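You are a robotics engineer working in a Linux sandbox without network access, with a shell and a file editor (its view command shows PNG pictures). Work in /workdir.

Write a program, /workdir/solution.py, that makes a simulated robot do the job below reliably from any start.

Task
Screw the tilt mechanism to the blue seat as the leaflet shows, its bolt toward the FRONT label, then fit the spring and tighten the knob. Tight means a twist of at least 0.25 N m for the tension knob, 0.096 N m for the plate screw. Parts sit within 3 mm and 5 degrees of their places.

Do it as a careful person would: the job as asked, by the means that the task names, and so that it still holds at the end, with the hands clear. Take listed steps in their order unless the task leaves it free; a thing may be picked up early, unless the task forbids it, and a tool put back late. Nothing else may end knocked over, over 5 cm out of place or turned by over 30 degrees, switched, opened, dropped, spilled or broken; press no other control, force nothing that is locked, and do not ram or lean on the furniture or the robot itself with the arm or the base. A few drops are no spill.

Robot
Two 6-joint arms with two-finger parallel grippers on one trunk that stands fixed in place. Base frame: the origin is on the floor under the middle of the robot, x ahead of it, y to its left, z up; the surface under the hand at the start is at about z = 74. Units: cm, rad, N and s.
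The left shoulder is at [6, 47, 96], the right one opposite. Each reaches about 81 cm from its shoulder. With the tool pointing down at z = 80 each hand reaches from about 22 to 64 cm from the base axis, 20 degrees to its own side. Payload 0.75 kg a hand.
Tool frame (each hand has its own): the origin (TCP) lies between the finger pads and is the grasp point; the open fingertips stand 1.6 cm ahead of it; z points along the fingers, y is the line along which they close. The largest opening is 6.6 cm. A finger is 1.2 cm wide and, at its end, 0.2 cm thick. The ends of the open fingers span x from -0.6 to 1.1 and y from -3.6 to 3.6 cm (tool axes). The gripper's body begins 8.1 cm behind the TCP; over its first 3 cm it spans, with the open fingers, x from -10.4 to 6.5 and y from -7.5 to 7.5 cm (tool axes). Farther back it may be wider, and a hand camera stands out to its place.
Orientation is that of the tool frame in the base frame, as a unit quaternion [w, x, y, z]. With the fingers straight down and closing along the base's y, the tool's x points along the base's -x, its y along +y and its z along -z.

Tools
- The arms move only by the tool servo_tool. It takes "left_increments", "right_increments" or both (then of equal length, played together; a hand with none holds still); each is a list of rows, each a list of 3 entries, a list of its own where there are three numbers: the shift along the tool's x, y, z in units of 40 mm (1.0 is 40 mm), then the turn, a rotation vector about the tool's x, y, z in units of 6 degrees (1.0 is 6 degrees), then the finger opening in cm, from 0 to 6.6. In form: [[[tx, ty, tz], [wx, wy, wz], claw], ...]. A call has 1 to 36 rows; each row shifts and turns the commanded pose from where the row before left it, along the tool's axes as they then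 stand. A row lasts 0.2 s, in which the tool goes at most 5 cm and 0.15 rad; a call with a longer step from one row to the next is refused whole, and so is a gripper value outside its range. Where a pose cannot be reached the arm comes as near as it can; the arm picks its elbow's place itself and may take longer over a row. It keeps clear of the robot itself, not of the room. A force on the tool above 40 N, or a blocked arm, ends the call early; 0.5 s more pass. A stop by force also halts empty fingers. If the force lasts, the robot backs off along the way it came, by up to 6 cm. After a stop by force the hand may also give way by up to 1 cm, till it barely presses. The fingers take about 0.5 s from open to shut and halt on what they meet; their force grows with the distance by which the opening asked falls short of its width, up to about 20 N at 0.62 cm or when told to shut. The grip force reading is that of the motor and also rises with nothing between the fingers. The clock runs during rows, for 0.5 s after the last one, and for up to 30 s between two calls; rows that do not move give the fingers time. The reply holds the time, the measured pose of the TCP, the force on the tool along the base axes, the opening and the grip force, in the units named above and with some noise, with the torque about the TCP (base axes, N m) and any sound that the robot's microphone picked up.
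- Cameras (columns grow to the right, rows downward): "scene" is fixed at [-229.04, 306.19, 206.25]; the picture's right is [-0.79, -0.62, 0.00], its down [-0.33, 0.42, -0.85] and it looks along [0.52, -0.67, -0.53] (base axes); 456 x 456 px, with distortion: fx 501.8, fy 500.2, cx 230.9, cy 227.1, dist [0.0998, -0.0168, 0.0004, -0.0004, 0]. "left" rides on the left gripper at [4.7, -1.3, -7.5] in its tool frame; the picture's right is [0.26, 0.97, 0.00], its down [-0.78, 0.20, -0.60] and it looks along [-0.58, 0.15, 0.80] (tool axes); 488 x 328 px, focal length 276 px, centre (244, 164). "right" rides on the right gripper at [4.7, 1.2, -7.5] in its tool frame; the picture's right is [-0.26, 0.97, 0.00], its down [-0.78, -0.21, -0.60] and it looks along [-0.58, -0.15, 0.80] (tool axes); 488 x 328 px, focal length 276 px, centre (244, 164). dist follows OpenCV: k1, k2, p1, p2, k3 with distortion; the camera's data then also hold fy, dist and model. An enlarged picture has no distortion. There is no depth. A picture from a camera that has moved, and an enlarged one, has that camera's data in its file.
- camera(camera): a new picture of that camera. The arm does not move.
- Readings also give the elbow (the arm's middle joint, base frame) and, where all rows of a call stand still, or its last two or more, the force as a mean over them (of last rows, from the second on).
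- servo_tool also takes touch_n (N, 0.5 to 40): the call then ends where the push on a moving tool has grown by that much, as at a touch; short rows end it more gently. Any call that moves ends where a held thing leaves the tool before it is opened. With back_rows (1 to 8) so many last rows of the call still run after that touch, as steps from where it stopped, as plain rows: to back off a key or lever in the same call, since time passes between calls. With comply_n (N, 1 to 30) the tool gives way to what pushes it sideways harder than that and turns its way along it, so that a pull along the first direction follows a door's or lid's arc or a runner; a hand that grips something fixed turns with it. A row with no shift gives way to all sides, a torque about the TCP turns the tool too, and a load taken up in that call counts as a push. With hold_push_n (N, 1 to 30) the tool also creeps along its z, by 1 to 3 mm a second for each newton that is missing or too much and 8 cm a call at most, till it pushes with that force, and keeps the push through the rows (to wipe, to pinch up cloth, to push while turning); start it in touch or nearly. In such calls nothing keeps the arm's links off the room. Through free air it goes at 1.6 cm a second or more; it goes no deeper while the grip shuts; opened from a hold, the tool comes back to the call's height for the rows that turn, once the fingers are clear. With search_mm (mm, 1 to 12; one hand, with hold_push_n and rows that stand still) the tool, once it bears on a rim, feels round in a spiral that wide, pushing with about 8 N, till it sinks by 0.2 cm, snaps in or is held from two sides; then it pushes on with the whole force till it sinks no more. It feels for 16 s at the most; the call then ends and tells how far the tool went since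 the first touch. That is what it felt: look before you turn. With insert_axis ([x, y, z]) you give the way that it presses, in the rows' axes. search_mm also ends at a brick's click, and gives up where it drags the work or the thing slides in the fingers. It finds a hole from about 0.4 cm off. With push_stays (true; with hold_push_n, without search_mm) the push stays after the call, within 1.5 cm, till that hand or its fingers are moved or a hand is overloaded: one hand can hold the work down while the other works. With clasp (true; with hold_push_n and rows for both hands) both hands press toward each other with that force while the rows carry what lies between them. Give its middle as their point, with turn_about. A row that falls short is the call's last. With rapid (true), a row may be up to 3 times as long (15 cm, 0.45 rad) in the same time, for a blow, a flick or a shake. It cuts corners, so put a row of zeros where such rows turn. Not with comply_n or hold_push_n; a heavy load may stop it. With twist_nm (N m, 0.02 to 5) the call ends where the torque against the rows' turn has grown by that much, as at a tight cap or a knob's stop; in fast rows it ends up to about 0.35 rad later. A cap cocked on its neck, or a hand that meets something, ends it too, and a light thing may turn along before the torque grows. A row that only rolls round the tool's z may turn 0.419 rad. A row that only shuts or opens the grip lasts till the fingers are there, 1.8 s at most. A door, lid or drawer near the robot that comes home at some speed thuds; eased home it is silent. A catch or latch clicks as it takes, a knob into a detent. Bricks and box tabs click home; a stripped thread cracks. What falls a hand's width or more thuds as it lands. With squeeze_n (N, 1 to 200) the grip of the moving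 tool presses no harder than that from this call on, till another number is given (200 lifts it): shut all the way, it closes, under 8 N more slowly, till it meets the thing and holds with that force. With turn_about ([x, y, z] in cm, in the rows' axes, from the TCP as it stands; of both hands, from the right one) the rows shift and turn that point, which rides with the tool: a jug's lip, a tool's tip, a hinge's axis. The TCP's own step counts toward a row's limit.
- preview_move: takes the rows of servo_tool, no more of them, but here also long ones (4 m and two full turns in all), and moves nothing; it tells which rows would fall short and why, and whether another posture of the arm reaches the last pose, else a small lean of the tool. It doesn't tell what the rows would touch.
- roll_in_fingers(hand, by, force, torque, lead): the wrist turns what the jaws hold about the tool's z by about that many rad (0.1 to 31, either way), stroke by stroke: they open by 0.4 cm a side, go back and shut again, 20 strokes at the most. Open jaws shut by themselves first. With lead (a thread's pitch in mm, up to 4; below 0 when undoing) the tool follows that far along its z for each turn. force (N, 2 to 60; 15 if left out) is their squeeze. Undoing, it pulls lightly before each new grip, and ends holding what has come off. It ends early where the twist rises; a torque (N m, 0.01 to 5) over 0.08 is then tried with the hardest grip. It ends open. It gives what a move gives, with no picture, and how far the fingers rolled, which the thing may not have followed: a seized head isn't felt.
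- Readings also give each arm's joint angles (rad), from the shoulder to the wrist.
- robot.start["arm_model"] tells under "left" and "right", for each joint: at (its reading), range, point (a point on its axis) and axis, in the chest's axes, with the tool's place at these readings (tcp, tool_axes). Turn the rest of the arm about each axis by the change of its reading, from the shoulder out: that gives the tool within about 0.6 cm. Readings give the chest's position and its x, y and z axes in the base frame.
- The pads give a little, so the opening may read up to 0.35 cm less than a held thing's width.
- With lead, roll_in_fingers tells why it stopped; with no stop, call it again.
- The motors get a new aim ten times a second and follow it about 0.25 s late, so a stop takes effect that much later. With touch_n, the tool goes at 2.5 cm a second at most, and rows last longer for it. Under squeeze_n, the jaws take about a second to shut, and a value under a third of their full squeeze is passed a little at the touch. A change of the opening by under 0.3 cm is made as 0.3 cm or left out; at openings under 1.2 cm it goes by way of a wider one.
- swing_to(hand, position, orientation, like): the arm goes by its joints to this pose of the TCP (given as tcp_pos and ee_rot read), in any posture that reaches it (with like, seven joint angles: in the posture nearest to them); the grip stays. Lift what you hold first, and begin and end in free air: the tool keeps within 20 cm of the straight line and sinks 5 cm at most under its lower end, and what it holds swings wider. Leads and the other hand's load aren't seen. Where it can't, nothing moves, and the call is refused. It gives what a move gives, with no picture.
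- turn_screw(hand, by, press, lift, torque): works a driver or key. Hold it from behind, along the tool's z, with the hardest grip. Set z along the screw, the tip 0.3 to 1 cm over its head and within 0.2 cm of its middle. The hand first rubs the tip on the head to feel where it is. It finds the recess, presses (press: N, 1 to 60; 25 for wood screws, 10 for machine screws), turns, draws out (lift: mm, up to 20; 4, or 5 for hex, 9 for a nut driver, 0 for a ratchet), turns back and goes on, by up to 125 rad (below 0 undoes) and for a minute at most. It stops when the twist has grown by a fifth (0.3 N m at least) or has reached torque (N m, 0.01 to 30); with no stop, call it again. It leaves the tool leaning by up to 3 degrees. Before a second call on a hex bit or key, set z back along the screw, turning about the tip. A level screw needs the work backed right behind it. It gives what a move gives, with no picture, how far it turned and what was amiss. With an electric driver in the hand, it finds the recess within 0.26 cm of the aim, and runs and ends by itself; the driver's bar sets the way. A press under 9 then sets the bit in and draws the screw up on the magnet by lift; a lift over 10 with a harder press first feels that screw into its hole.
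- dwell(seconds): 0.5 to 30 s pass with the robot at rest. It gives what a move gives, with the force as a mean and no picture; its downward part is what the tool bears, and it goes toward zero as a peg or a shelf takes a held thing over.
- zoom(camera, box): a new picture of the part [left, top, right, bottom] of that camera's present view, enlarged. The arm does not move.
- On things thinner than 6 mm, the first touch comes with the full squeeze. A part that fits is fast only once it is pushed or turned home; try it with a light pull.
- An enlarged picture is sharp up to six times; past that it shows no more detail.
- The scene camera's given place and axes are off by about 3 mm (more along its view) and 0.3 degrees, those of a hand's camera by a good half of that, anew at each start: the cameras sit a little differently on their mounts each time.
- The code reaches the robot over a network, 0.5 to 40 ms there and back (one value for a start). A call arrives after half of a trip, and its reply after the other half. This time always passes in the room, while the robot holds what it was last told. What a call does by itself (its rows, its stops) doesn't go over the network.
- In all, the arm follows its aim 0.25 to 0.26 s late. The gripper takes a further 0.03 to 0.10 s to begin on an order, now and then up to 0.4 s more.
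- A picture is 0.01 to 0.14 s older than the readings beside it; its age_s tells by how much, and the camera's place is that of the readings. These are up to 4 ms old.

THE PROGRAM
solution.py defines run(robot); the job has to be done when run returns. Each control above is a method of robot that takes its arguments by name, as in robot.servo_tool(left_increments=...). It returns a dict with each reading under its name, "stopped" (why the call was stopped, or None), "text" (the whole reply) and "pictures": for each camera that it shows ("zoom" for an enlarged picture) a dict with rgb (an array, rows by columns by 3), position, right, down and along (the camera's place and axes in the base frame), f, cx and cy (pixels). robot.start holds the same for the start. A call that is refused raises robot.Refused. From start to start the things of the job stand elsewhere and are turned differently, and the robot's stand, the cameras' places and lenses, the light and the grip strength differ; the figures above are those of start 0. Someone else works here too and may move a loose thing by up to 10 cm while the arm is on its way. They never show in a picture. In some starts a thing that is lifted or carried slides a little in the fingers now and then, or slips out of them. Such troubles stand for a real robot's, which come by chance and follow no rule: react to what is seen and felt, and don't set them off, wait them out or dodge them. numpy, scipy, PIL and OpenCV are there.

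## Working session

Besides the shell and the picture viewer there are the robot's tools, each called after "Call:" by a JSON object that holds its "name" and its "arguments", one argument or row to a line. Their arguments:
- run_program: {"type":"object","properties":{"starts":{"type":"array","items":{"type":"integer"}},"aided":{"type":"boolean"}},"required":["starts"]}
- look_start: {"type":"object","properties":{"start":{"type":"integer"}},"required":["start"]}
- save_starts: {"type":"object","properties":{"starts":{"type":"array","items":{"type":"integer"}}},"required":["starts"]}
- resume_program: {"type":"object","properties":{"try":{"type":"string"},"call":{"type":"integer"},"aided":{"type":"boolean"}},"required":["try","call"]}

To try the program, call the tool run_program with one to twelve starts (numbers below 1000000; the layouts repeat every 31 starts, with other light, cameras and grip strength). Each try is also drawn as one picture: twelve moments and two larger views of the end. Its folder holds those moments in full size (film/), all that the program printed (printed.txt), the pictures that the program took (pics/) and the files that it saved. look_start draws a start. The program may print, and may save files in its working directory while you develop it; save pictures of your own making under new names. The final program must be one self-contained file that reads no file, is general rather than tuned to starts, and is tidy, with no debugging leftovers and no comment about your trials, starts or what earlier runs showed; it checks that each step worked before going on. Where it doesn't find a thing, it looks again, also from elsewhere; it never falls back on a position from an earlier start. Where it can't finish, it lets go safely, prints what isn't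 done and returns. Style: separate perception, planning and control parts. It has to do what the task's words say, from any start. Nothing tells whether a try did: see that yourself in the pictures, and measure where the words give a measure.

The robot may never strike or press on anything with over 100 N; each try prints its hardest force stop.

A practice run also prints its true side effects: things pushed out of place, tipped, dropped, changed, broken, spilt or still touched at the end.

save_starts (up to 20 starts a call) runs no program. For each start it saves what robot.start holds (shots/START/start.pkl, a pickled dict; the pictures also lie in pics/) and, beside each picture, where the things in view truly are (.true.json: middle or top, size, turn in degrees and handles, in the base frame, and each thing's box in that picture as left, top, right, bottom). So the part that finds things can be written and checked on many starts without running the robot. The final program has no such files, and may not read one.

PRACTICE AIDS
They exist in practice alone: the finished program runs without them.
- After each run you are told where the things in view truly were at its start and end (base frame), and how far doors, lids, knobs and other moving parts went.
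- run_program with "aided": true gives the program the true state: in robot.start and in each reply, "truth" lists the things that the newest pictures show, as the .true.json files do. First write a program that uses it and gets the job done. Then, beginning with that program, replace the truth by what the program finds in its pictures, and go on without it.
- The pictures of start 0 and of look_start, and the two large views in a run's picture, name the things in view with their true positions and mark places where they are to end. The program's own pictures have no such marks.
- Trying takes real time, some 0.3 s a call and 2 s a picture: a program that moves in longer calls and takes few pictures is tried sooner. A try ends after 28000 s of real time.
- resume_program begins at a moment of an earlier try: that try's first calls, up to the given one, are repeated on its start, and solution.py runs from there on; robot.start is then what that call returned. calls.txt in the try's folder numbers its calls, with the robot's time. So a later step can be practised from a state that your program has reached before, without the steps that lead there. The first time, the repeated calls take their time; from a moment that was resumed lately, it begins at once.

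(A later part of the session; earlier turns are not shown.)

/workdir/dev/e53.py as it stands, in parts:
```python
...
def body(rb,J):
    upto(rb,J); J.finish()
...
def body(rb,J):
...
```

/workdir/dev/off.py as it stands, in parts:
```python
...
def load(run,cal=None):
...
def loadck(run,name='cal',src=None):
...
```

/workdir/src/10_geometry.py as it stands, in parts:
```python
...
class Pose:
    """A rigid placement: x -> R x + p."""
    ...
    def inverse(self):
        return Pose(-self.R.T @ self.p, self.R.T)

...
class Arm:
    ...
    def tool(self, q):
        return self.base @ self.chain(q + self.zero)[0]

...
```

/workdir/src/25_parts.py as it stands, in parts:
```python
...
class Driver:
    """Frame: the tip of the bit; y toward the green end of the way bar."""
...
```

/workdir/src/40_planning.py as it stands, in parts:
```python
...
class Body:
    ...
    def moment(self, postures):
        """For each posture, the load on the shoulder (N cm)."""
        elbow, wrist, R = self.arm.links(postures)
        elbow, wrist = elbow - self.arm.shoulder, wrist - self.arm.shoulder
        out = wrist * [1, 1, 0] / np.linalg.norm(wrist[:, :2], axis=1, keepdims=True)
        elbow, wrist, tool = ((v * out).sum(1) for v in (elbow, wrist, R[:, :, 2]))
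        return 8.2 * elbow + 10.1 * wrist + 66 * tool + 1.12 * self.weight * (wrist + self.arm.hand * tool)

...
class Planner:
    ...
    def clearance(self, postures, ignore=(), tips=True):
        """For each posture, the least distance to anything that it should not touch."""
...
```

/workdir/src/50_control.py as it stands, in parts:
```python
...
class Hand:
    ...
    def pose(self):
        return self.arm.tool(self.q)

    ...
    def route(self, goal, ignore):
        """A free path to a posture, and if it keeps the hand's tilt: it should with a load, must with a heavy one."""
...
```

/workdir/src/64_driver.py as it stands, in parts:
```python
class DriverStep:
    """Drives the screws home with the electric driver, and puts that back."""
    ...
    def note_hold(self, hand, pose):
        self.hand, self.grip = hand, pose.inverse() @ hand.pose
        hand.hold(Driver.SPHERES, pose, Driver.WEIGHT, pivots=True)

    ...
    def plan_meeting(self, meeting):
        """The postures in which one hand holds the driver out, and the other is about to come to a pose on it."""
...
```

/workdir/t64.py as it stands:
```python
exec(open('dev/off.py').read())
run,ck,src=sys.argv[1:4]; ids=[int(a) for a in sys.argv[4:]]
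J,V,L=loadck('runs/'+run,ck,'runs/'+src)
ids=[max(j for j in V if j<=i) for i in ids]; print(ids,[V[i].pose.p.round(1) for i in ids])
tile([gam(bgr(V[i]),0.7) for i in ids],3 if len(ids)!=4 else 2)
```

```bash
cd /workdir; cat dev/rec2.py | head -80; cat > t96.py <<'E'
exec(open('dev/off.py').read())
import time
J,V,L=loadck('runs/111_start187','screws')
J.link.reading=[L[i][2] for i in range(900,916) if 'left_tcp_pos' in L[i][2] and L[i][0] not in('camera','zoom')][-1]
S=DriverStep(J); h=J.right; h.body.opening=4.2; J.obstacles.pop(Driver.NAME,None)
grip=None
for face in range(4):
    g=Driver.grip(14.3,face); p=h.pose@g.inverse()
    print(face,p.p.round(1),p.R[:,2].round(2))
print(h.q,h.body.moment(h.q),J.heads[0],J.left.pose.p)
g=Driver.grip(14.3,1)
S.note_hold(h,Pose((h.pose@g.inverse()).p,(h.pose@g.inverse()).R))
print(h.body.moment(h.q))
meet=Driver.grip(S.grip.p[2]+S.APART,S.far_face)
out,before=S.plan_meeting(meet); print(out,h.arm.tool(out).p,h.body.moment(out))
for k in range(8):
    t=time.time(); p=h.planner.route(h.q,out,True,(),500); t1=time.time(); p2=h.planner.route(h.q,out,False,(),500)
    print(p and len(p),p2 and [h.arm.tool(q).p.round() for q in p2],round(t1-t,1),round(time.time()-t1,1))
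E
python t96.py
```

```text
import pickle,time
np.set_printoptions(precision=3, suppress=True, linewidth=170)
class Rec:
    def __init__(s, robot):
        s.base = 0; s._r = robot; s.start = robot.start; s.Refused = robot.Refused; s.log = [('start', {}, robot.start)]; s.t0=time.time()
    def __getattr__(s, name):
        def f(**kw):
            try: o = getattr(s._r, name)(**kw)
            except s.Refused as e:
                print('REFUSED',name,str(e)[:150]); raise
            s.log.append((name, kw, o)); return o
        return f
    def save(s): pickle.dump(s.log, open('log.pkl', 'wb')); print('real %.0f s, %d calls'%(time.time()-s.t0,len(s.log)))
CAL={4:{'left': [0.01401, -0.00215, -0.00964, -0.04375, -0.00688, -0.02042, -0.00768, -0.11561, -0.05139, 0.00386, 0.00635, 0.0669, 0.04458, 0.06517, -0.00172, 0.00097, 1e-05], 'right': [0.00781, 0.00171, -0.00201, -0.02454, -0.01719, -0.00305, -0.00291, 0.1145, -0.04471, -0.00158, -0.00147, 0.16434, 0.15966, 0.01816, -0.00291, -0.00055, -0.00013]},
8:{'left': [-0.00342, 0.00643, 0.00664, -0.00038, -0.01755, 0.06659, -0.00189, 0.03259, 0.06862, -0.0007, -0.0085, -0.04134, -0.15075, 0.11043, -0.00192, 0.0006, -7e-05], 'right': [-0.00108, 0.00014, 0.00035, 0.01371, -0.02479, 0.0022, -0.00523, -0.03483, -0.03796, 0.00101, -0.00035, 0.22588, 0.05596, -0.46636, 0.00058, 0.00087, 1e-05]}}
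def truth(o,name): return [t for t in o.get('truth',[]) if name in t['name']]
def notes(o): return [l[:150] for l in o['text'].split('\n') if not any(l.startswith(k) for k in ('t:','left_','right_','chest','head pan','left joints','right joints','stops so far','stopped in'))]
def tr(o,*names):
    for t in o.get('truth',[]):
        if any(n in t['name'] for n in names): print('     ',t['name'][:22],t['centre'],'yaw',t.get('yaw'),'tilt',t.get('tilt'),t.get('now',''))
def sayt(rb,H,tip=(0,0,0),tag=''):
    o=H.link.reading; P=H.pose
    print('#%d'%(len(rb.log)-1),'t%.1f'%o['t'],tag,H.name[0],P(tip).round(2),'F',o.get(H.name+'_mean force',o[H.name+'_force']),'T',o[H.name+'_torque'],'gap',H.gap,o['stopped'] or '',notes(o) or '')
import io,base64,zlib
def ckpt(rb,J,name):
    J.link.call('dwell',seconds=0.5)
    class P(pickle.Pickler):
        def persistent_id(s,o):
            if o is rb: return 'robot'
            if o is J.link.reading: return 'reading'
            if isinstance(o,type) and globals().get(o.__name__) is o and o.__module__==Pose.__module__: return o.__name__
            if isinstance(o,View): return 'None'
    for h in (J.left,J.right): h._joints=None,None
    b=io.BytesIO(); P(b).dump(J); n=len(rb.log)-1+rb.base
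    pickle.dump((n,b.getvalue()),open(name+'.ck','wb')); print('checkpoint',name,'call',n,'t',J.link.reading['t'],'cpu %.0f'%time.process_time())
def restore(rb,blob=None):
    n,b=pickle.loads(blob or zlib.decompress(base64.b64decode(CKPT if not isinstance(CKPT,dict) else CKPT[min(CKPT,key=lambda t:abs(t-rb.start["t"]))])))
    class U(pickle.Unpickler):
        def persistent_load(s,k): return rb if k=='robot' else rb.start if k=='reading' else None if k=='None' else globals()[k]
    rb.base=n; J=U(io.BytesIO(b)).load()
    for h in (J.left,J.right): h.body.__dict__.setdefault('weight',0.0)
    J.set_seat(J.seat); J.__dict__.setdefault('heads',[None]*4)
    return J
import traceback
def guarded(robot,body):
    rb=Rec(robot); import builtins; f=open('o.txt','w')
    globals()['print']=lambda *a: builtins.print('#%d'%(len(rb.log)-1+rb.base),*a,file=f,flush=True)
    try: body(rb,restore(rb) if 'CKPT' in globals() else Bench(rb))
    except Exception as e:
        print(traceback.format_exc()); builtins.print(repr(e)[:300])
    finally: rb.save(); f.close()
_restore=restore
def restore(rb,blob=None):
    J=_restore(rb,blob); J.obstacles['wall']=[Box([-50,-300,0],[300,-61,300])]
    for h in (J.left,J.right): h.__dict__.setdefault('lag',np.zeros(6)); h.__dict__.setdefault('origin',h.command); h.__dict__.setdefault('pivot',None); J.link.__dict__.setdefault('clicks',0)
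    return J
def dbg(*a): print(*a)
Box.corner=0.0
Planner.shunned=np.zeros((0,6))
Bench.lost=None
Bench.starts={}
ScrewStep.drift=np.zeros((4,3))
Body.strength=1025.0
ScrewStep.stuck=np.zeros(4)
0 [67.9 -4.  84.3] [0.07 0.04 1.  ]
1 [67.9 -4.  84.3] [0.07 0.04 1.  ]
2 [67.9 -4.  84.3] [0.07 0.04 1.  ]
3 [67.9 -4.  84.3] [0.07 0.04 1.  ]
[ 0.651  0.983  0.67  -0.778  0.422 -2.215] [881.354] [68.523 -4.057 81.1  ] [ 31.728  49.021 111.993]
[1180.785]
[ 0.573  0.611  1.336 -1.627 -1.124 -1.848] [ 42.33  -0.   101.1 ] [931.249]
None [array([69., -3., 99.]), array([ 54., -25., 102.]), array([ 44.,  -5., 111.]), array([ 45.,   6., 106.]), array([ 42.,  -0., 101.])] 0.0 0.8
None [array([69., -3., 99.]), array([ 59., -28., 102.]), array([ 42.,  -0., 101.])] 0.0 1.5
None [array([69., -3., 99.]), array([ 68., -13.,  95.]), array([ 60., -21.,  98.]), array([ 62., -17., 101.]), array([ 42.,  -0., 101.])] 0.0 1.1
None [array([69., -3., 99.]), array([ 68., -15.,  96.]), array([ 59., -28.,  98.]), array([ 62., -14., 106.]), array([ 42.,  -0., 101.])] 0.0 2.4
None [array([69., -3., 99.]), array([ 71.,  -6., 102.]), array([ 60., -30., 109.]), array([ 60., -20., 102.]), array([ 42.,  -0., 101.])] 0.0 1.0
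None [array([69., -3., 99.]), array([64., -9., 93.]), array([ 54., -16.,  92.]), array([ 59., -15., 100.]), array([ 42.,  -0., 101.])] 0.0 1.2
None [array([69., -3., 99.]), array([ 50., -14., 125.]), array([ 49.,  -8., 123.]), array([ 42.,  -0., 101.])] 0.0 1.3
None [array([69., -3., 99.]), array([ 67.,   1., 100.]), array([39.,  3., 97.]), array([ 42.,  -0., 101.])] 0.0 1.1
```

```bash
cd /workdir; cat > t96.py <<'E'
exec(open('dev/off.py').read())
import time
J,V,L=loadck('runs/111_start187','screws')
J.link.reading=[L[i][2] for i in range(900,916) if 'left_tcp_pos' in L[i][2] and L[i][0] not in('camera','zoom')][-1]
S=DriverStep(J); h=J.right; h.body.opening=4.2; J.obstacles.pop(Driver.NAME,None)
face=int(sys.argv[1])
g=Driver.grip(14.3,face)
p=h.pose@g.inverse()
p=p@Pose(np.array([0,0,-0.0]))
S.note_hold(h,p)
meet=Driver.grip(S.grip.p[2]+S.APART,S.far_face)
out,before=S.plan_meeting(meet); print(out,h.arm.tool(out).p,h.body.moment(out),h.planner.clearance([h.q,out]))
r=[]
for k in range(25):
    t1=time.time(); p2=h.planner.route(h.q,out,False,(),500)
    r.append((p2 is not None,round(time.time()-t1,1)))
print(r)
E
nproc; for f in 0 1 2 3; do python t96.py $f > t96_$f.txt & done; wait; cat t96_?.txt
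```

```text
2
[ 0.573  0.611  1.336 -1.627 -1.124 -1.848] [ 42.33  -0.   101.1 ] [931.249] [4.18 7.  ]
[(True, 1.9), (True, 3.5), (True, 2.6), (True, 5.8), (True, 2.6), (True, 2.8), (True, 3.0), (True, 2.5), (True, 5.1), (True, 2.5), (True, 9.7), (True, 3.5), (True, 1.8), (True, 4.3), (True, 2.4), (True, 2.3), (True, 1.7), (True, 3.8), (True, 2.9), (True, 3.2), (True, 3.9), (True, 3.2), (True, 1.4), (True, 6.4), (True, 4.4)]
[ 0.573  0.611  1.336 -1.627 -1.124 -1.848] [ 42.33  -0.   101.1 ] [931.249] [4.18 7.  ]
[(True, 1.9), (True, 3.5), (True, 2.7), (True, 5.4), (True, 2.5), (True, 2.6), (True, 3.3), (True, 2.8), (True, 4.5), (True, 2.6), (True, 9.9), (True, 3.4), (True, 1.9), (True, 4.0), (True, 2.3), (True, 2.4), (True, 1.7), (True, 3.6), (True, 3.0), (True, 3.2), (True, 3.8), (True, 3.4), (True, 1.4), (True, 6.4), (True, 4.5)]
[ 0.573  0.611  1.336 -1.627 -1.124 -1.848] [ 42.33  -0.   101.1 ] [931.249] [4.18 7.  ]
[(True, 1.9), (True, 3.4), (True, 2.7), (True, 5.6), (True, 2.5), (True, 2.8), (True, 3.2), (True, 2.7), (True, 5.1), (True, 2.4), (True, 9.6), (True, 3.6), (True, 1.8), (True, 4.3), (True, 2.4), (True, 2.3), (True, 1.5), (True, 3.9), (True, 3.0), (True, 3.2), (True, 3.8), (True, 3.3), (True, 1.3), (True, 6.1), (True, 4.2)]
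[ 0.573  0.611  1.336 -1.627 -1.124 -1.848] [ 42.33  -0.   101.1 ] [931.249] [4.18 7.  ]
[(True, 1.7), (True, 3.3), (True, 2.6), (True, 5.5), (True, 2.1), (True, 2.8), (True, 2.9), (True, 2.4), (True, 5.2), (True, 2.4), (True, 10.0), (True, 3.4), (True, 1.9), (True, 4.3), (True, 2.5), (True, 2.4), (True, 1.7), (True, 3.9), (True, 3.0), (True, 3.3), (True, 3.9), (True, 3.4), (True, 1.4), (True, 6.4), (True, 4.5)]
```

```bash
cd /workdir; grep -v '^    \|^  File\|^$' runs/111_start160/o.txt | sed 's/  */ /g' | cut -c1-200 | sed -n '/checkpoint screws/,/checkpoint driver/p' | grep -v 'body\| bit \|press' | head -70; cat runs/111_start160/printed.txt | tail -5
```

```text
#442 checkpoint screws call 442 t 507.8 cpu 45
#451 driver None
#451 driver None
#514 driver None
#514 driver (array([0.033, 0.245, 0. ]), 0.35401400122006077)
#523 gap 4.3 [ 0.388 0.462 2.192 -2.796 0.855 -0.143] [-0.019 -0.038 -0.021]
#531 lifted [0.126 0.16 9.025] [-0. -0.003 1. ] [ 0.39 0.204 2.162 -2.663 0.593 -0.318] [False]
#531 drive right 3 (np.float64(0.0), array([ 1.071, 0.239, 2.09 , -2.392, 0.626, -0.518]), array([False]))
#531 travel True [array([ 56., -33., 98.]), array([ 56., -33., 110.]), array([ 51., -20., 109.]), array([39., -5., 98.])]
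#537 look [ 0.181 -0.12 -0.251] [ 0.339 -0.062 -0.05 ]
#537 head 0.82 [ 0. -0.06 0. ]
#546 hover [-0.033 -0.006 0.349]
#567 out 3 [-0.059 0.101 0.726] 0.05492017145032746
#569 drive right 0 (np.float64(0.0), array([ 0.787, 0.476, 1.674, -2.59 , 0.37 , -0.454]), array([False]))
#569 travel True [array([38., -5., 99.]), array([ 43., -4., 100.]), array([ 49., -5., 100.]), array([54., -6., 99.])]
#575 look [0.072 0.274 0.053] [ 1.044 -0.509 0.137]
#575 head 0.84 [0.02 0.02 0. ]
#582 hover [-0.01 0.043 0.378]
#603 out 3 [0.048 0.116 0.876] 0.050095586820854465
#608 look [-0.072 0.189 -0.009] [-0.205 0.112 -0.032]
#608 travel False [array([54., -5., 99.]), array([44., -3., 96.]), array([ 31., -0., 101.])]
#619 look [-0.063 1.098 -0.583] [ 4.437 0.34 -0.107]
#619 held out [30.92 1.196 86.443] [ 0.031 -0.081 0.996] [ 0.762 0.353 1.766 -1.573 -1.024 -2.015] [ 0.87 -0.121 2.197 2.021 0.483 0.917] [ 0. 0. 18.686]
#623 REFUSED swing_to it found no way there; nothing moved
#624 REFUSED swing_to it found no way there; nothing moved
#625 REFUSED swing_to it found no way there; nothing moved
#626 REFUSED swing_to it found no way there; nothing moved
#628 gap 4.17 [0.957 0.103 1.94 1.867 0.365 1.1 ] [-0.114 -0.106 0.084]
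#628 REFUSED swing_to it found no way there; nothing moved
#635 drive left 2 (np.float64(0.0), array([ 0.475, -0.005, 2.246, 1.922, 0.78 , 0.835]), array([False]))
#635 travel True [array([ 31., -1., 105.]), array([ 39., 16., 103.])]
#639 look [-0.076 -0.07 0.092] [-0.623 0.011 -0.194]
#639 head 0.66 [0.04 0.04 0. ]
#646 hover [-0.007 -0.029 0.382]
#673 out 3 [ 0.069 -0.106 0.638] 0.03692436404030891
#675 drive left 1 (np.float64(0.0), array([0.454, 0.277, 1.845, 2.124, 0.478, 0.815]), array([False]))
#675 travel True [array([ 39., 15., 102.]), array([ 54., 15., 103.])]
#679 look [ 0.023 -0.012 0.027] [ 0.008 -0.117 -0.03 ]
#679 head 0.54 [-0.04 0.06 0. ]
#686 hover [-0.001 -0.021 0.285]
#707 out 3 [0.277 0.063 0.761] 0.053630504728438
#712 look [ 0.039 -0.164 -0.017] [-0.479 -0.147 -0.039]
#712 travel True [array([ 54., 15., 103.]), array([ 52., 12., 106.]), array([ 31., -0., 105.])]
#717 look [ 0.028 -0. 0.008] [0.055 0.013 0.004]
#717 held out [31.227 0.243 86.701] [-0.001 -0.006 1. ] [0.837 0.176 1.884 1.716 0.717 1.11 ] [0.699 0.092 2.112 1.778 0.862 0.978] [ 0. 0. 14.267]
#724 gap 4.17 [0.846 0.261 1.946 1.908 0.752 0.92 ] [-0.04 0.1 0.052]
#729 travel True [array([ 31., 0., 101.]), array([ 56., -33., 113.]), array([ 56., -33., 99.])]
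#734 look [-0.012 -0.037 -0.073] [ 0.371 -0.017 0.061]
#735 mouth 0.81 [-0.03 -0.27 0. ]
#745 look [-0.019 0.028 0.007] [-0.037 0.021 -0.005]
#747 back [-0.059 -0.222 -0.02 ] 0.2375841877648488
#756 driver (array([ 0.21 , 0.099, -0. ]), 0.6064690712350016)
#766 level 0.85 [0. 0.03 0. ]
#777 level 0.84 [0.03 0. 0. ]
#788 level 0.82 [0.03 0. 0. ]
#800 level 0.89 [-0.06 -0.03 0. ]
#801 checkpoint driver call 801 t 884.9 cpu 64
mode 0
```

```bash
cd /workdir; cat src/65_bolt.py; for s in 157 158 164 180; do echo == $s; grep -v '^    \|^  File\|^$' runs/111_start$s/o.txt | sed 's/  */ /g' | cut -c1-200 | sed -n '/checkpoint spring/,$p' | grep -v 'likely\|fallen\|examine' | head -24; done
```

```text
Carry = namedtuple("Carry", "cost hand place take put spot")


class BoltStep:
    """Puts the spring and the knob on the bolt, and tightens the knob."""

    TWISTS = (0.42, 0.35)   # N m: what ends a stroke, and the next one that confirms it
    TURNS = 7

    def __init__(self, bench):
        self.bench = bench
        self.salvage = Salvage(bench)
        self.bolt = None

    def find_bolt(self):
        bench = self.bench
        for half in (0.6, 1.2, 0.8):
            if half == 0.8:
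                bench.follow_work()
            spot = bench.places[Mechanism](Mechanism.BOLT)
            self.bolt = bench.inspect(bench.right, spot, lambda view: find_bolt(view, spot, half), views=4)
            if self.bolt is not None:
                return
        raise Failure("the bolt is not seen")

    def on_bolt(self, z):
        return np.r_[self.bolt[:2], z]

    def plan(self, kind, place, spot=None):
        """The best way to carry a thing from a place to the bolt, or to a given spot; None if there is none."""
        goal, ends, options = Pose(self.on_bolt(kind.SEATED) if spot is None else spot), [place], []
        if kind is Spring and place.R[2, 2] < 0.5:
            ends.append(place @ Pose(kind.HEIGHT * UP, rot_x(math.pi)))
        for hand in (self.bench.right, self.bench.left):
            planner = hand.planner
            puts = planner.grips(kind, goal, self.bolt[2] + 2 - kind.SEATED, ignore=[Spring.NAME])
            for end in ends if puts else ():
                pair = planner.pair(planner.grips(kind, end, 7.5, head_on=True), puts)
                if pair is not None:
                    options.append(Carry(pair[0].cost + pair[1].cost - hand.arm.side, hand, end, *pair, spot))
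        return min(options, key=lambda carry: carry.cost, default=None)

    def plan_relay(self, kind, place):
        """The best way to a free spot from where the thing can be carried to the bolt; None if there is none."""
        options = []
        for spot in self.salvage.free_spots(kind, place):
            second = self.plan(kind, Pose(spot))
            first = second and self.plan(kind, place, spot)
            if first:
                options.append(first._replace(cost=first.cost + second.cost))
        return min(options, key=lambda carry: carry.cost, default=None)

    def plan_standing(self, kind):
        """Finds a standing thing anew, and checks from just before the grip that it is still there; gives the plan."""
        bench = self.bench
        for attempt in range(6):
            looker = bench.nearer(bench.places[kind].p)
            bench.park(bench.other(looker))
            shift, place = bench.look_again(looker, kind), bench.places[kind]
            carry = self.plan(kind, place) or self.plan_relay(kind, place)
            if carry is None:
                raise Failure(f"no grip carries the {kind.NAME} to the bolt")
            dbg('carry', carry.hand.name, carry.cost, carry.take.style, carry.spot)
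            bench.make_room(carry.hand, carry.take.before)
            carry.hand.grip(kind.OPENING)
            carry.hand.travel(carry.take.before)
            if stands_at(carry.hand.picture(), kind, place) or (attempt and shift < 0.5):
                return carry
        raise Failure(f"the {kind.NAME} is not seen to stay at its place")

    def lower(self, hand, kind, foot, R, spots, within):
        """Lowers the held thing at spot after spot, until it comes within some height of its level; gives that spot."""
        for spot in spots:
            def at(z):
                return Pose(np.r_[spot[:2], z] - R @ foot, R)

            if hand.pose(foot)[2] < self.bolt[2] + 0.6:
                hand.slide(hand.pose.shifted((self.bolt[2] + 1.5 - hand.pose(foot)[2]) * UP), 0.6)
            hand.approach(at(self.bolt[2] + 1.2), foot, within=0.05, tries=4)
            for z in np.arange(kind.SEATED + 0.1, self.bolt[2] + 0.5, 0.6)[::-1]:
                hand.step(at(z))
                if hand.pose(foot)[2] - z > 0.8:
                    break
            dbg('   lowered', spot - self.bolt, hand.pose(foot) - self.on_bolt(kind.SEATED))
            if hand.pose(foot)[2] < kind.SEATED + within:
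                return spot
        return None

    def put(self, hand, kind, foot, grip):
        """Puts the held thing over the bolt, feeling round about if it stops on the bolt's end."""
        self.bench.make_room(hand, grip.before)
        hand.travel(grip.before)
        spot = self.lower(hand, kind, foot, grip.pose.R, round_about(self.bolt, 0.6, 1.1), 1.3)
        if spot is None:
            raise Failure(f"the {kind.NAME} does not go over the bolt")
        if hand.pose(foot)[2] > kind.SEATED + 0.55:
            self.lower(hand, kind, foot, grip.pose.R, round_about(spot, 0.18)[::-1], 0.55)
        hand.let_go(kind)

    def pictures(self, kind, z):
        """Pictures from several sides of the top of a thing whose foot is at a level on the bolt."""
        bench, top = self.bench, self.on_bolt(z + kind.HEIGHT)
        hand = min((bench.right, bench.left), key=lambda hand: norm(hand.pose.p - top))
        return [hand.picture(top, 9.0) for _ in bench.watch(
            hand, top + grid([-2, 2], [-2, 2], 0.3), (17, 28), (deg(10), deg(40)), 3, 3, [kind.NAME, Mechanism.NAME])]

    def seated(self, kind):
        """Whether a thing is seen to rest on the bolt."""
        views, spot = self.pictures(kind, kind.SEATED), self.on_bolt(kind.SEATED)
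        return (find_spring_on_bolt if kind is Spring else find_knob_on_bolt)(views, spot) is not None

    def plan_perched(self):
        """The way to take the knob anew if it is seen perched on the bolt's end, else None."""
        z = Knob.SEATED + Knob.PERCH
        place = find_perched_knob(self.pictures(Knob, z), self.on_bolt(z))
        return place and self.plan(Knob, place)

    def move(self, kind, carry):
        """Carries a thing as planned, and notes where it is to be looked for then."""
        bench, hand = self.bench, carry.hand
        bench.make_room(hand, carry.take.before)
        held = hand.pick_up(kind, carry.place, carry.take)
        if held is None:
            bench.lost = carry.place.p
        elif carry.spot is None:
            self.put(hand, kind, held.p, carry.put)
            bench.lost = self.bolt
        else:
            bench.lost = self.salvage.set_down(hand, kind, held, Pose(carry.spot), carry.put)

    def fit(self, kind):
        """Brings a thing onto the bolt, from where it stands or from wherever it falls on the way."""
        bench = self.bench
        if self.bolt is None:
            self.find_bolt()
        for _ in range(12):
            near = bench.lost is not None and norm((bench.lost - self.bolt)[:2]) < 4
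            try:
                if bench.lost is None:
                    self.move(kind, self.plan_standing(kind))
                elif near and self.seated(kind):
                    bench.lost = None
                    return bench.note(kind, Pose(self.on_bolt(kind.SEATED)))
                elif near and kind is Knob and (carry := self.plan_perched()):
                    self.move(kind, carry)
                else:
                    place = self.salvage.find(kind, bench.lost, [bench.places[Knob if kind is Spring else Spring].p])
                    bench.lost, carry = place.p, self.plan(kind, place) or self.plan_relay(kind, place)
                    if carry is not None:
                        self.move(kind, carry)
                    else:
                        bench.lost = self.salvage.lay_out(kind, place, lambda other: self.plan(kind, other))
            except Dropped:
                bench.after_drop()
                dbg('TROUBLE', bench.lost)
        raise Failure(f"the {kind.NAME} could not be put on the bolt")

    def plan_strokes(self):
        """The hand that turns the knob, and its postures for a stroke: whole sixths of a turn where they fit."""
        point = self.on_bolt(Knob.SEATED + Knob.GRIP - Knob.TRAVEL / 2)
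        hand, stroke = max(((hand, hand.planner.stroke(point, [Spring.NAME, Knob.NAME, "other arm"]))
                            for hand in (self.bench.right, self.bench.left)), key=lambda plan: (len(plan[1]) - 1) // 12)
        if len(stroke) < 6:
            raise Failure("no hand can turn the knob")
        spare = (len(stroke) - 1) % 12 if len(stroke) > 12 else 0
        return hand, stroke[spare // 2:][:len(stroke) - spare]

    @staticmethod
    def turn(hand, stroke, twist):
        """Turns what the hand grips through a stroke; tells if the twist ended that.

        The twist counts from the beginning of a call, so each part of the stroke begins slack.
        """
        for k in range(0, len(stroke) - 1, 12):
            try:
                hand.follow(stroke[k:k + 13], deg(2.6), twist_nm=twist)
            except (Tight, Dropped) as end:
                return isinstance(end, Tight)
            finally:
                dbg('   part', k, hand.link.reading[hand.name + '_torque'], hand.link.reading[hand.name + '_force'], hand.gap)
                hand.relax()
        return False

    def wind(self):
        """Turns the knob, stroke by stroke, until two strokes in a row end by the twist. Tells if they did."""
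        hand, stroke = self.plan_strokes()
        dbg('stroke', hand.name, len(stroke), stroke[0], stroke[-1], hand.arm.tool(stroke[0]).R[:, 2])
        begin = hand.arm.tool(stroke[0])
        forth = [hand.arm.solve(hand.arm.tool(q).shifted(-0.15 * UP * k / len(stroke)), q, 0.0)
                 for k, q in enumerate(stroke)]
        self.bench.park(self.bench.other(hand))
        hand.grip(Hand.OPEN)
        hand.travel(hand.planner.line(stroke[0], begin.shifted(5 * UP))[-1])
        hand.approach(begin.shifted(4.5 * UP), tries=3)
        hand.slide(begin, 0.8)
        steps = stops = 0
        while stops < 2 and steps * 5 < 360 * self.TURNS and Knob.WIDTHS[0] < hand.grip(0.0) < Knob.WIDTHS[1]:
            stops = stops + 1 if self.turn(hand, forth, self.TWISTS[stops]) else 0
            reached, gripped = int(hand.planner.distance(np.array(stroke), hand.q).argmin()), hand.gap > Knob.WIDTHS[0]
            steps += max(reached, 3)
            dbg('turned', steps * 5, stops)
            hand.grip(Hand.OPEN)
            if not gripped:
                break
            if stops < 2 and reached:
                hand.follow(stroke[reached::-1])
        hand.grip(Hand.OPEN)
        hand.slide(hand.pose.shifted(5 * UP))
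        return stops == 2

    def knob_level(self):
        """How high the knob's foot is on the bolt, whose place is noted anew."""
        for attempt in range(4):
            z = Knob.SEATED - Knob.TRAVEL * (0.3 if attempt % 2 else 1.0)
            foot = find_knob_on_bolt(self.pictures(Knob, z), self.on_bolt(z))
            if foot is not None:
                self.bolt = np.r_[foot[:2], self.bolt[2]]
                return foot[2]
            if attempt == 1 and self.bench.follow_work():
                self.bolt = self.bench.places[Mechanism](Mechanism.BOLT)
        raise Failure("the knob is not seen on the bolt")

    def tighten(self):
        for _ in range(3):
            stopped = self.wind()
            if self.knob_level() < Knob.SEATED - 0.4 and stopped:
                return
        raise Failure("the knob is not tight")
== 157
#1061 checkpoint spring call 1061 t 1163.8 cpu 90
#1070 carry right 2.549181975968615 (52, 0) None
#1075 stands 0.72
#1083 gap 5.24 [-0.038 -0.103 -0.142] (52, 0) [ 0.189 -0.765 -0.616]
#1087 travel True [array([ 43., -31., 80.]), array([ 52., -23., 94.]), array([52., 11., 95.])]
#1100 lowered [0.431 0.342 0. ] [0.461 0.537 0.8 ]
#1100 EMU perch
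#1114 knob 0.05 [-0.533 1.348 -0.094]
#1125 perched 0.28 0.07 [0.615 0.773 0.025] [-0.178 0.097 0.979]
#1407 STEPFAIL Traceback (most recent call last):
<run_path>.Failure: the tension knob that fell was not found
#1419 knob 0.06 [ 1.655 -0.419 -0.113]
#1428 perched 0.31 0.62 [-0.041 -0.214 -0.164] [0.372 0.469 0.801]
#1435 gap 5.26 [-0.357 -0.75 -0.033] (15, 0) [ 0.208 -0.155 -0.966]
#1439 travel True [array([52., 11., 93.]), array([52., 11., 95.])]
#1453 lowered [0. 0. 0.] [ 0.012 -0.077 0.044]
#1466 knob 0.21 [-0.493 0.797 0.778]
#1476 perched 0.91 0.79 [ 0.213 -0.313 0.097] [-0.145 0.229 0.963]
#1482 gap 5.21 [ 0.013 -0.079 -0.225] (15, 0) [ 0.203 -0.16 -0.966]
#1486 travel True [array([51., 11., 93.]), array([52., 11., 95.])]
#1497 lowered [0. 0. 0.] [ 0.451 -0.337 1.844]
#1506 lowered [0.52 0.3 0. ] [0.855 0.098 1.71 ]
#1516 lowered [0. 0.6 0. ] [0.221 0.398 0.887]
#1526 lowered [0.156 0.51 0. ] [0.338 0.268 0.851]
== 158
#972 checkpoint spring call 972 t 1054.7 cpu 73
#978 carry right 0.8167118681574106 (38, 0) None
#983 stands 0.97
#991 gap 5.18 [0.179 0.217 0.062] (38, 0) [ 0.56 -0.256 -0.788]
#995 travel True [array([ 60., -27., 81.]), array([ 61., -14., 94.]), array([56., -1., 95.])]
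#1007 lowered [0.497 0.235 0. ] [0.761 0.5 1.634]
#1007 EMU perch
#1019 knob 0.04 [ 0.388 1.248 -0.219]
#1029 perched 0.20 0.08 [0.183 0.649 0.116] [0.02 0.102 0.995]
#1189 SHOULDER [0.561 1.032 0.38 0.741 1.337 1.669] [0.564 0.996 0.394 0.741 1.323 1.657] [847.258]
#1348 STEPFAIL Traceback (most recent call last):
<run_path>.Failure: the tension knob that fell was not found
#1362 knob 0.08 [-1.703 -1.219 -0.291]
#1372 perched 0.32 0.08 [ 2.259 2.434 -0.06 ] [-0.326 0.026 0.945]
#1677 STEPFAIL Traceback (most recent call last):
<run_path>.Failure: the tension knob that fell was not found
#1690 knob 0.05 [ 0.27 -0.235 0.175]
#1700 perched 0.28 0.08 [ 0.081 -0.726 -0.087] [-0.115 -0.167 0.979]
#2034 STEPFAIL Traceback (most recent call last):
<run_path>.Failure: the tension knob that fell was not found
#2039 real 2213 s, 2040 calls
== 164
#887 checkpoint spring call 887 t 971.4 cpu 67
#893 carry right 0.20785106187577918 (27, 0) None
#899 stands 0.93
#907 gap 5.18 [-0.042 -0.045 -0.084] (27, 0) [ 0.061 -0.45 -0.891]
#911 travel True [array([ 42., -35., 81.]), array([ 40., -34., 85.]), array([46., 0., 97.]), array([49., -1., 95.])]
#924 lowered [-0.489 -0.252 0. ] [-0.127 0.074 1.732]
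#924 EMU perch
#937 knob 0.06 [-0.396 -0.18 0.464]
#946 perched 0.20 0.07 [-1.424 0.842 0.542] [-0.039 0.078 0.996]
#1271 STEPFAIL Traceback (most recent call last):
<run_path>.Failure: the tension knob that fell was not found
#1283 knob 0.11 [-1.686 1.907 -0.379]
#1293 perched 0.53 0.20 [-1.954 2.929 -0.118] [-0.007 -0.169 0.986]
#1567 STEPFAIL Traceback (most recent call last):
<run_path>.Failure: the tension knob that fell was not found
#1581 knob 0.09 [-1.568 1.738 -0.198]
#1590 perched 0.50 0.58 [ 0.198 -0.078 -0.13 ] [-0.406 0.426 0.809]
#1599 gap 5.29 [ 0.7 -0.409 0.165] (27, 0) [ 0.3 0.341 -0.891]
#1603 travel True [array([48., -0., 93.]), array([49., -1., 95.])]
#1619 lowered [0. 0. 0.] [-0.084 0.039 0.085]
#1633 knob 0.06 [-1.482 1.574 0.097]
#1643 perched 0.25 0.69 [ 0.139 0.113 -0.177] [-0.534 -0.241 0.811]
#1651 gap 5.33 [0.138 0.025 0.075] (27, 0) [ 0.306 0.336 -0.891]
#1655 travel True [array([47., -2., 93.]), array([49., -1., 95.])]
== 180
#1163 checkpoint spring call 1163 t 1234.2 cpu 89
#1172 carry right 0.5786753589676485 (27, 0) None
#1179 stands 0.91
#1187 gap 5.24 [-0.021 0.046 -0.036] (27, 0) [ 0.014 -0.454 -0.891]
#1191 travel True [array([ 49., -38., 81.]), array([ 37., -1., 104.]), array([57., -6., 95.])]
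#1206 lowered [0.085 0.543 0. ] [0.368 0.74 0.878]
#1206 EMU perch
#1219 knob 0.07 [0.49 1.143 0.069]
#1229 perched 0.22 0.10 [ 1.727 1.107 -0.298] [-0.115 0.236 0.965]
#1536 STEPFAIL Traceback (most recent call last):
<run_path>.Failure: the tension knob that fell was not found
#1549 knob 0.06 [ 1.603 1.539 -0.129]
#1558 perched 0.27 0.09 [0.007 0.173 0.212] [ 0.108 -0.255 0.961]
#1881 STEPFAIL Traceback (most recent call last):
<run_path>.Failure: the tension knob that fell was not found
#1894 knob 0.09 [ 1.183 0.531 -0.029]
#1903 perched 0.29 0.09 [-0.078 0.151 0.166] [0.118 0.111 0.987]
#2220 STEPFAIL Traceback (most recent call last):
<run_path>.Failure: the tension knob that fell was not found
#2225 real 2438 s, 2226 calls
```

```bash
cd /workdir; ls runs | sed 's/_start.*//' | sort -n | uniq -c | tail -22 | tr '\n' ' '; echo; grep -H 'TROUBLE' runs/{8,9,10,11}*/o.txt | sed 's/  */ /g' | cut -c1-110; grep -H '^#[0-9]* driver (' runs/10[79]*/o.txt runs/111*/o.txt | awk -F: '!s[$1]++' | sed 's/  */ /g;s/.*start//' | awk '{print $1,$NF}' | cut -c1-30 | tr '\n' ';'; grep -H 'lowered' runs/111_start{159,160,162}/o.txt | sed 's/  */ /g'
```

```text
      1 090       1 091       1 092       1 093       1 094       1 095       1 096       1 097      12 098       1 099       1 100       8 101       1 102       1 103       1 104       1 105       1 106      12 107       1 108      12 109       1 110      12 111 
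runs/101_start128/o.txt:#457 TROUBLE [38.177 10.867 83.005]
runs/104_start130/o.txt:#332 TROUBLE [48.594 0.1 97.503]
runs/104_start130/o.txt:#459 TROUBLE [42.897 14.532 85.516]
runs/104_start130/o.txt:#609 TROUBLE [ 36.602 -15.822 83.476]
runs/105_start128/o.txt:#315 TROUBLE [47.341 0.511 94.884]
runs/105_start128/o.txt:#451 TROUBLE [40.03 8.182 87.214]
runs/105_start128/o.txt:#667 TROUBLE [32.392 -4.81 84.147]
runs/106_start124/o.txt:#345 TROUBLE [48.677 5.083 91.082]
runs/106_start124/o.txt:#478 TROUBLE [39.612 11.26 88.228]
runs/107_start143/o.txt:#1612 TROUBLE [54.162 12.721 86.569]
runs/107_start143/o.txt:#2095 TROUBLE [46.136 -4.136 84.901]
runs/111_start163/o.txt:#254 TROUBLE [ 40.587 -23.011 95.269]
runs/111_start184/o.txt:#639 TROUBLE [50.531 17.542 82.879]
133/o.txt:#549 -0.014230670066;134/o.txt:#448 -0.016732989093;135/o.txt:#398 -0.011199206900;136/o.txt:#503 -0.042172702782;137/o.txt:#463 -0.011109648947;138/o.txt:#413 -0.003812902152;139/o.txt:#526 0.0091393967003;140/o.txt:#441 0.0004051386957;141/o.txt:#528 -0.004020250387;142/o.txt:#479 0.0009254376622;144/o.txt:#445 0.0136879761396;145/o.txt:#433 0.0043926614861;146/o.txt:#401 0.0028048579688;147/o.txt:#422 0.0150650954429;148/o.txt:#404 -0.003441310112;149/o.txt:#867 -0.011074185302;150/o.txt:#435 0.0323513359066;151/o.txt:#593 0.0069570571638;152/o.txt:#433 -0.001064119281;153/o.txt:#976 -0.003363850385;154/o.txt:#491 0.0026514351173;155/o.txt:#632 0.0028030824128;156/o.txt:#763 -0.012346885451;157/o.txt:#681 -0.016537572140;158/o.txt:#579 0.0136724879999;159/o.txt:#459 0.0958790479404;160/o.txt:#514 0.3540140012200;162/o.txt:#489 0.0066412141891;164/o.txt:#542 0.0142855028259;174/o.txt:#1536 -0.05403160324;180/o.txt:#776 0.0360832906929;184/o.txt:#1238 -0.02554240696;187/o.txt:#829 -0.004126647750;runs/111_start159/o.txt:#797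 lowered [0. 0. 0.] [ 0.007 -0.032 0.131]
runs/111_start159/o.txt:#894 lowered [0. 0. 0.] [0.11 0.068 0.827]
runs/111_start159/o.txt:#904 lowered [ 0.156 -0.09 0. ] [0.113 0.065 0.747]
runs/111_start159/o.txt:#914 lowered [ 0. -0.18 0. ] [-0.033 -0.075 0.058]
runs/111_start160/o.txt:#842 lowered [0. 0. 0.] [-0.037 -0.008 0.313]
runs/111_start160/o.txt:#896 lowered [0. 0. 0.] [0.05 0.09 0.776]
runs/111_start160/o.txt:#906 lowered [ 0.156 -0.09 0. ] [ 0.011 -0.049 0.029]
runs/111_start162/o.txt:#818 lowered [0. 0. 0.] [-0.021 0.018 0.101]
runs/111_start162/o.txt:#869 lowered [0. 0. 0.] [ 0.089 -0.013 0.779]
runs/111_start162/o.txt:#883 lowered [ 0.156 -0.09 0. ] [0.215 0.042 0.912]
runs/111_start162/o.txt:#893 lowered [ 0. -0.18 0. ] [-0.064 -0.08 0.029]grep: runs/8*/o.txt: No such file or directory
grep: runs/9*/o.txt: No such file or directory
```

```bash
cd /workdir; cat > t97.py <<'E'
import pickle,sys
L=pickle.load(open(sys.argv[1]+'/log.pkl','rb'))
for i,(n,kw,o) in enumerate(L):
    h=[l[:100] for l in o['text'].split('\n') if 'heard' in l] if 'text' in o else []
    if h or o.get('stopped'): print(i,n,kw.get('hand',''),o.get('left_tcp_pos'),o.get('right_tcp_pos'),h,(o.get('stopped') or '')[:70])
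E
python t97.py runs/111_start160 | head -20; python t64.py 111_start160 screws 111_start160 207 215 222 228 235 445 448 451 514
```

```text
563 dwell  [31.7, 49.32, 111.93] [38.01, -4.69, 94.34] ['heard: click'] 
598 swing_to right [31.7, 49.32, 111.93] [53.23, -5.04, 94.37] ['heard: click'] 
669 dwell  [38.78, 15.45, 98.36] [32.34, -49.0, 112.28] ['heard: click'] 
702 swing_to left [53.82, 15.08, 98.43] [32.35, -49.01, 112.24] ['heard: click'] 
1059 servo_tool  [31.75, 49.32, 111.91] [46.18, -0.24, 89.09] [] stopped in row 25 (right hand): the torque grew by the amount asked; t
1064 servo_tool  [31.75, 49.32, 111.91] [46.06, -0.35, 88.73] [] stopped in row 3 (right hand): the torque grew by the amount asked; th
[206, 212, 222, 226, 235, 441, 446, 451, 514] [array([51.8,  6.1, 98.1]), array([47.5, 16.6, 95.1]), array([ 31.1, -29.8, 117.5]), array([ 20.4, -42. , 105.1]), array([ 44.7, -28.1, 113.6]), array([38.1, -6.1, 99.2]), array([ 69.2, -37.7, 113.5]), array([ 59.1, -55.2, 113.6]), array([ 47.8, -34. , 112.2])]
```

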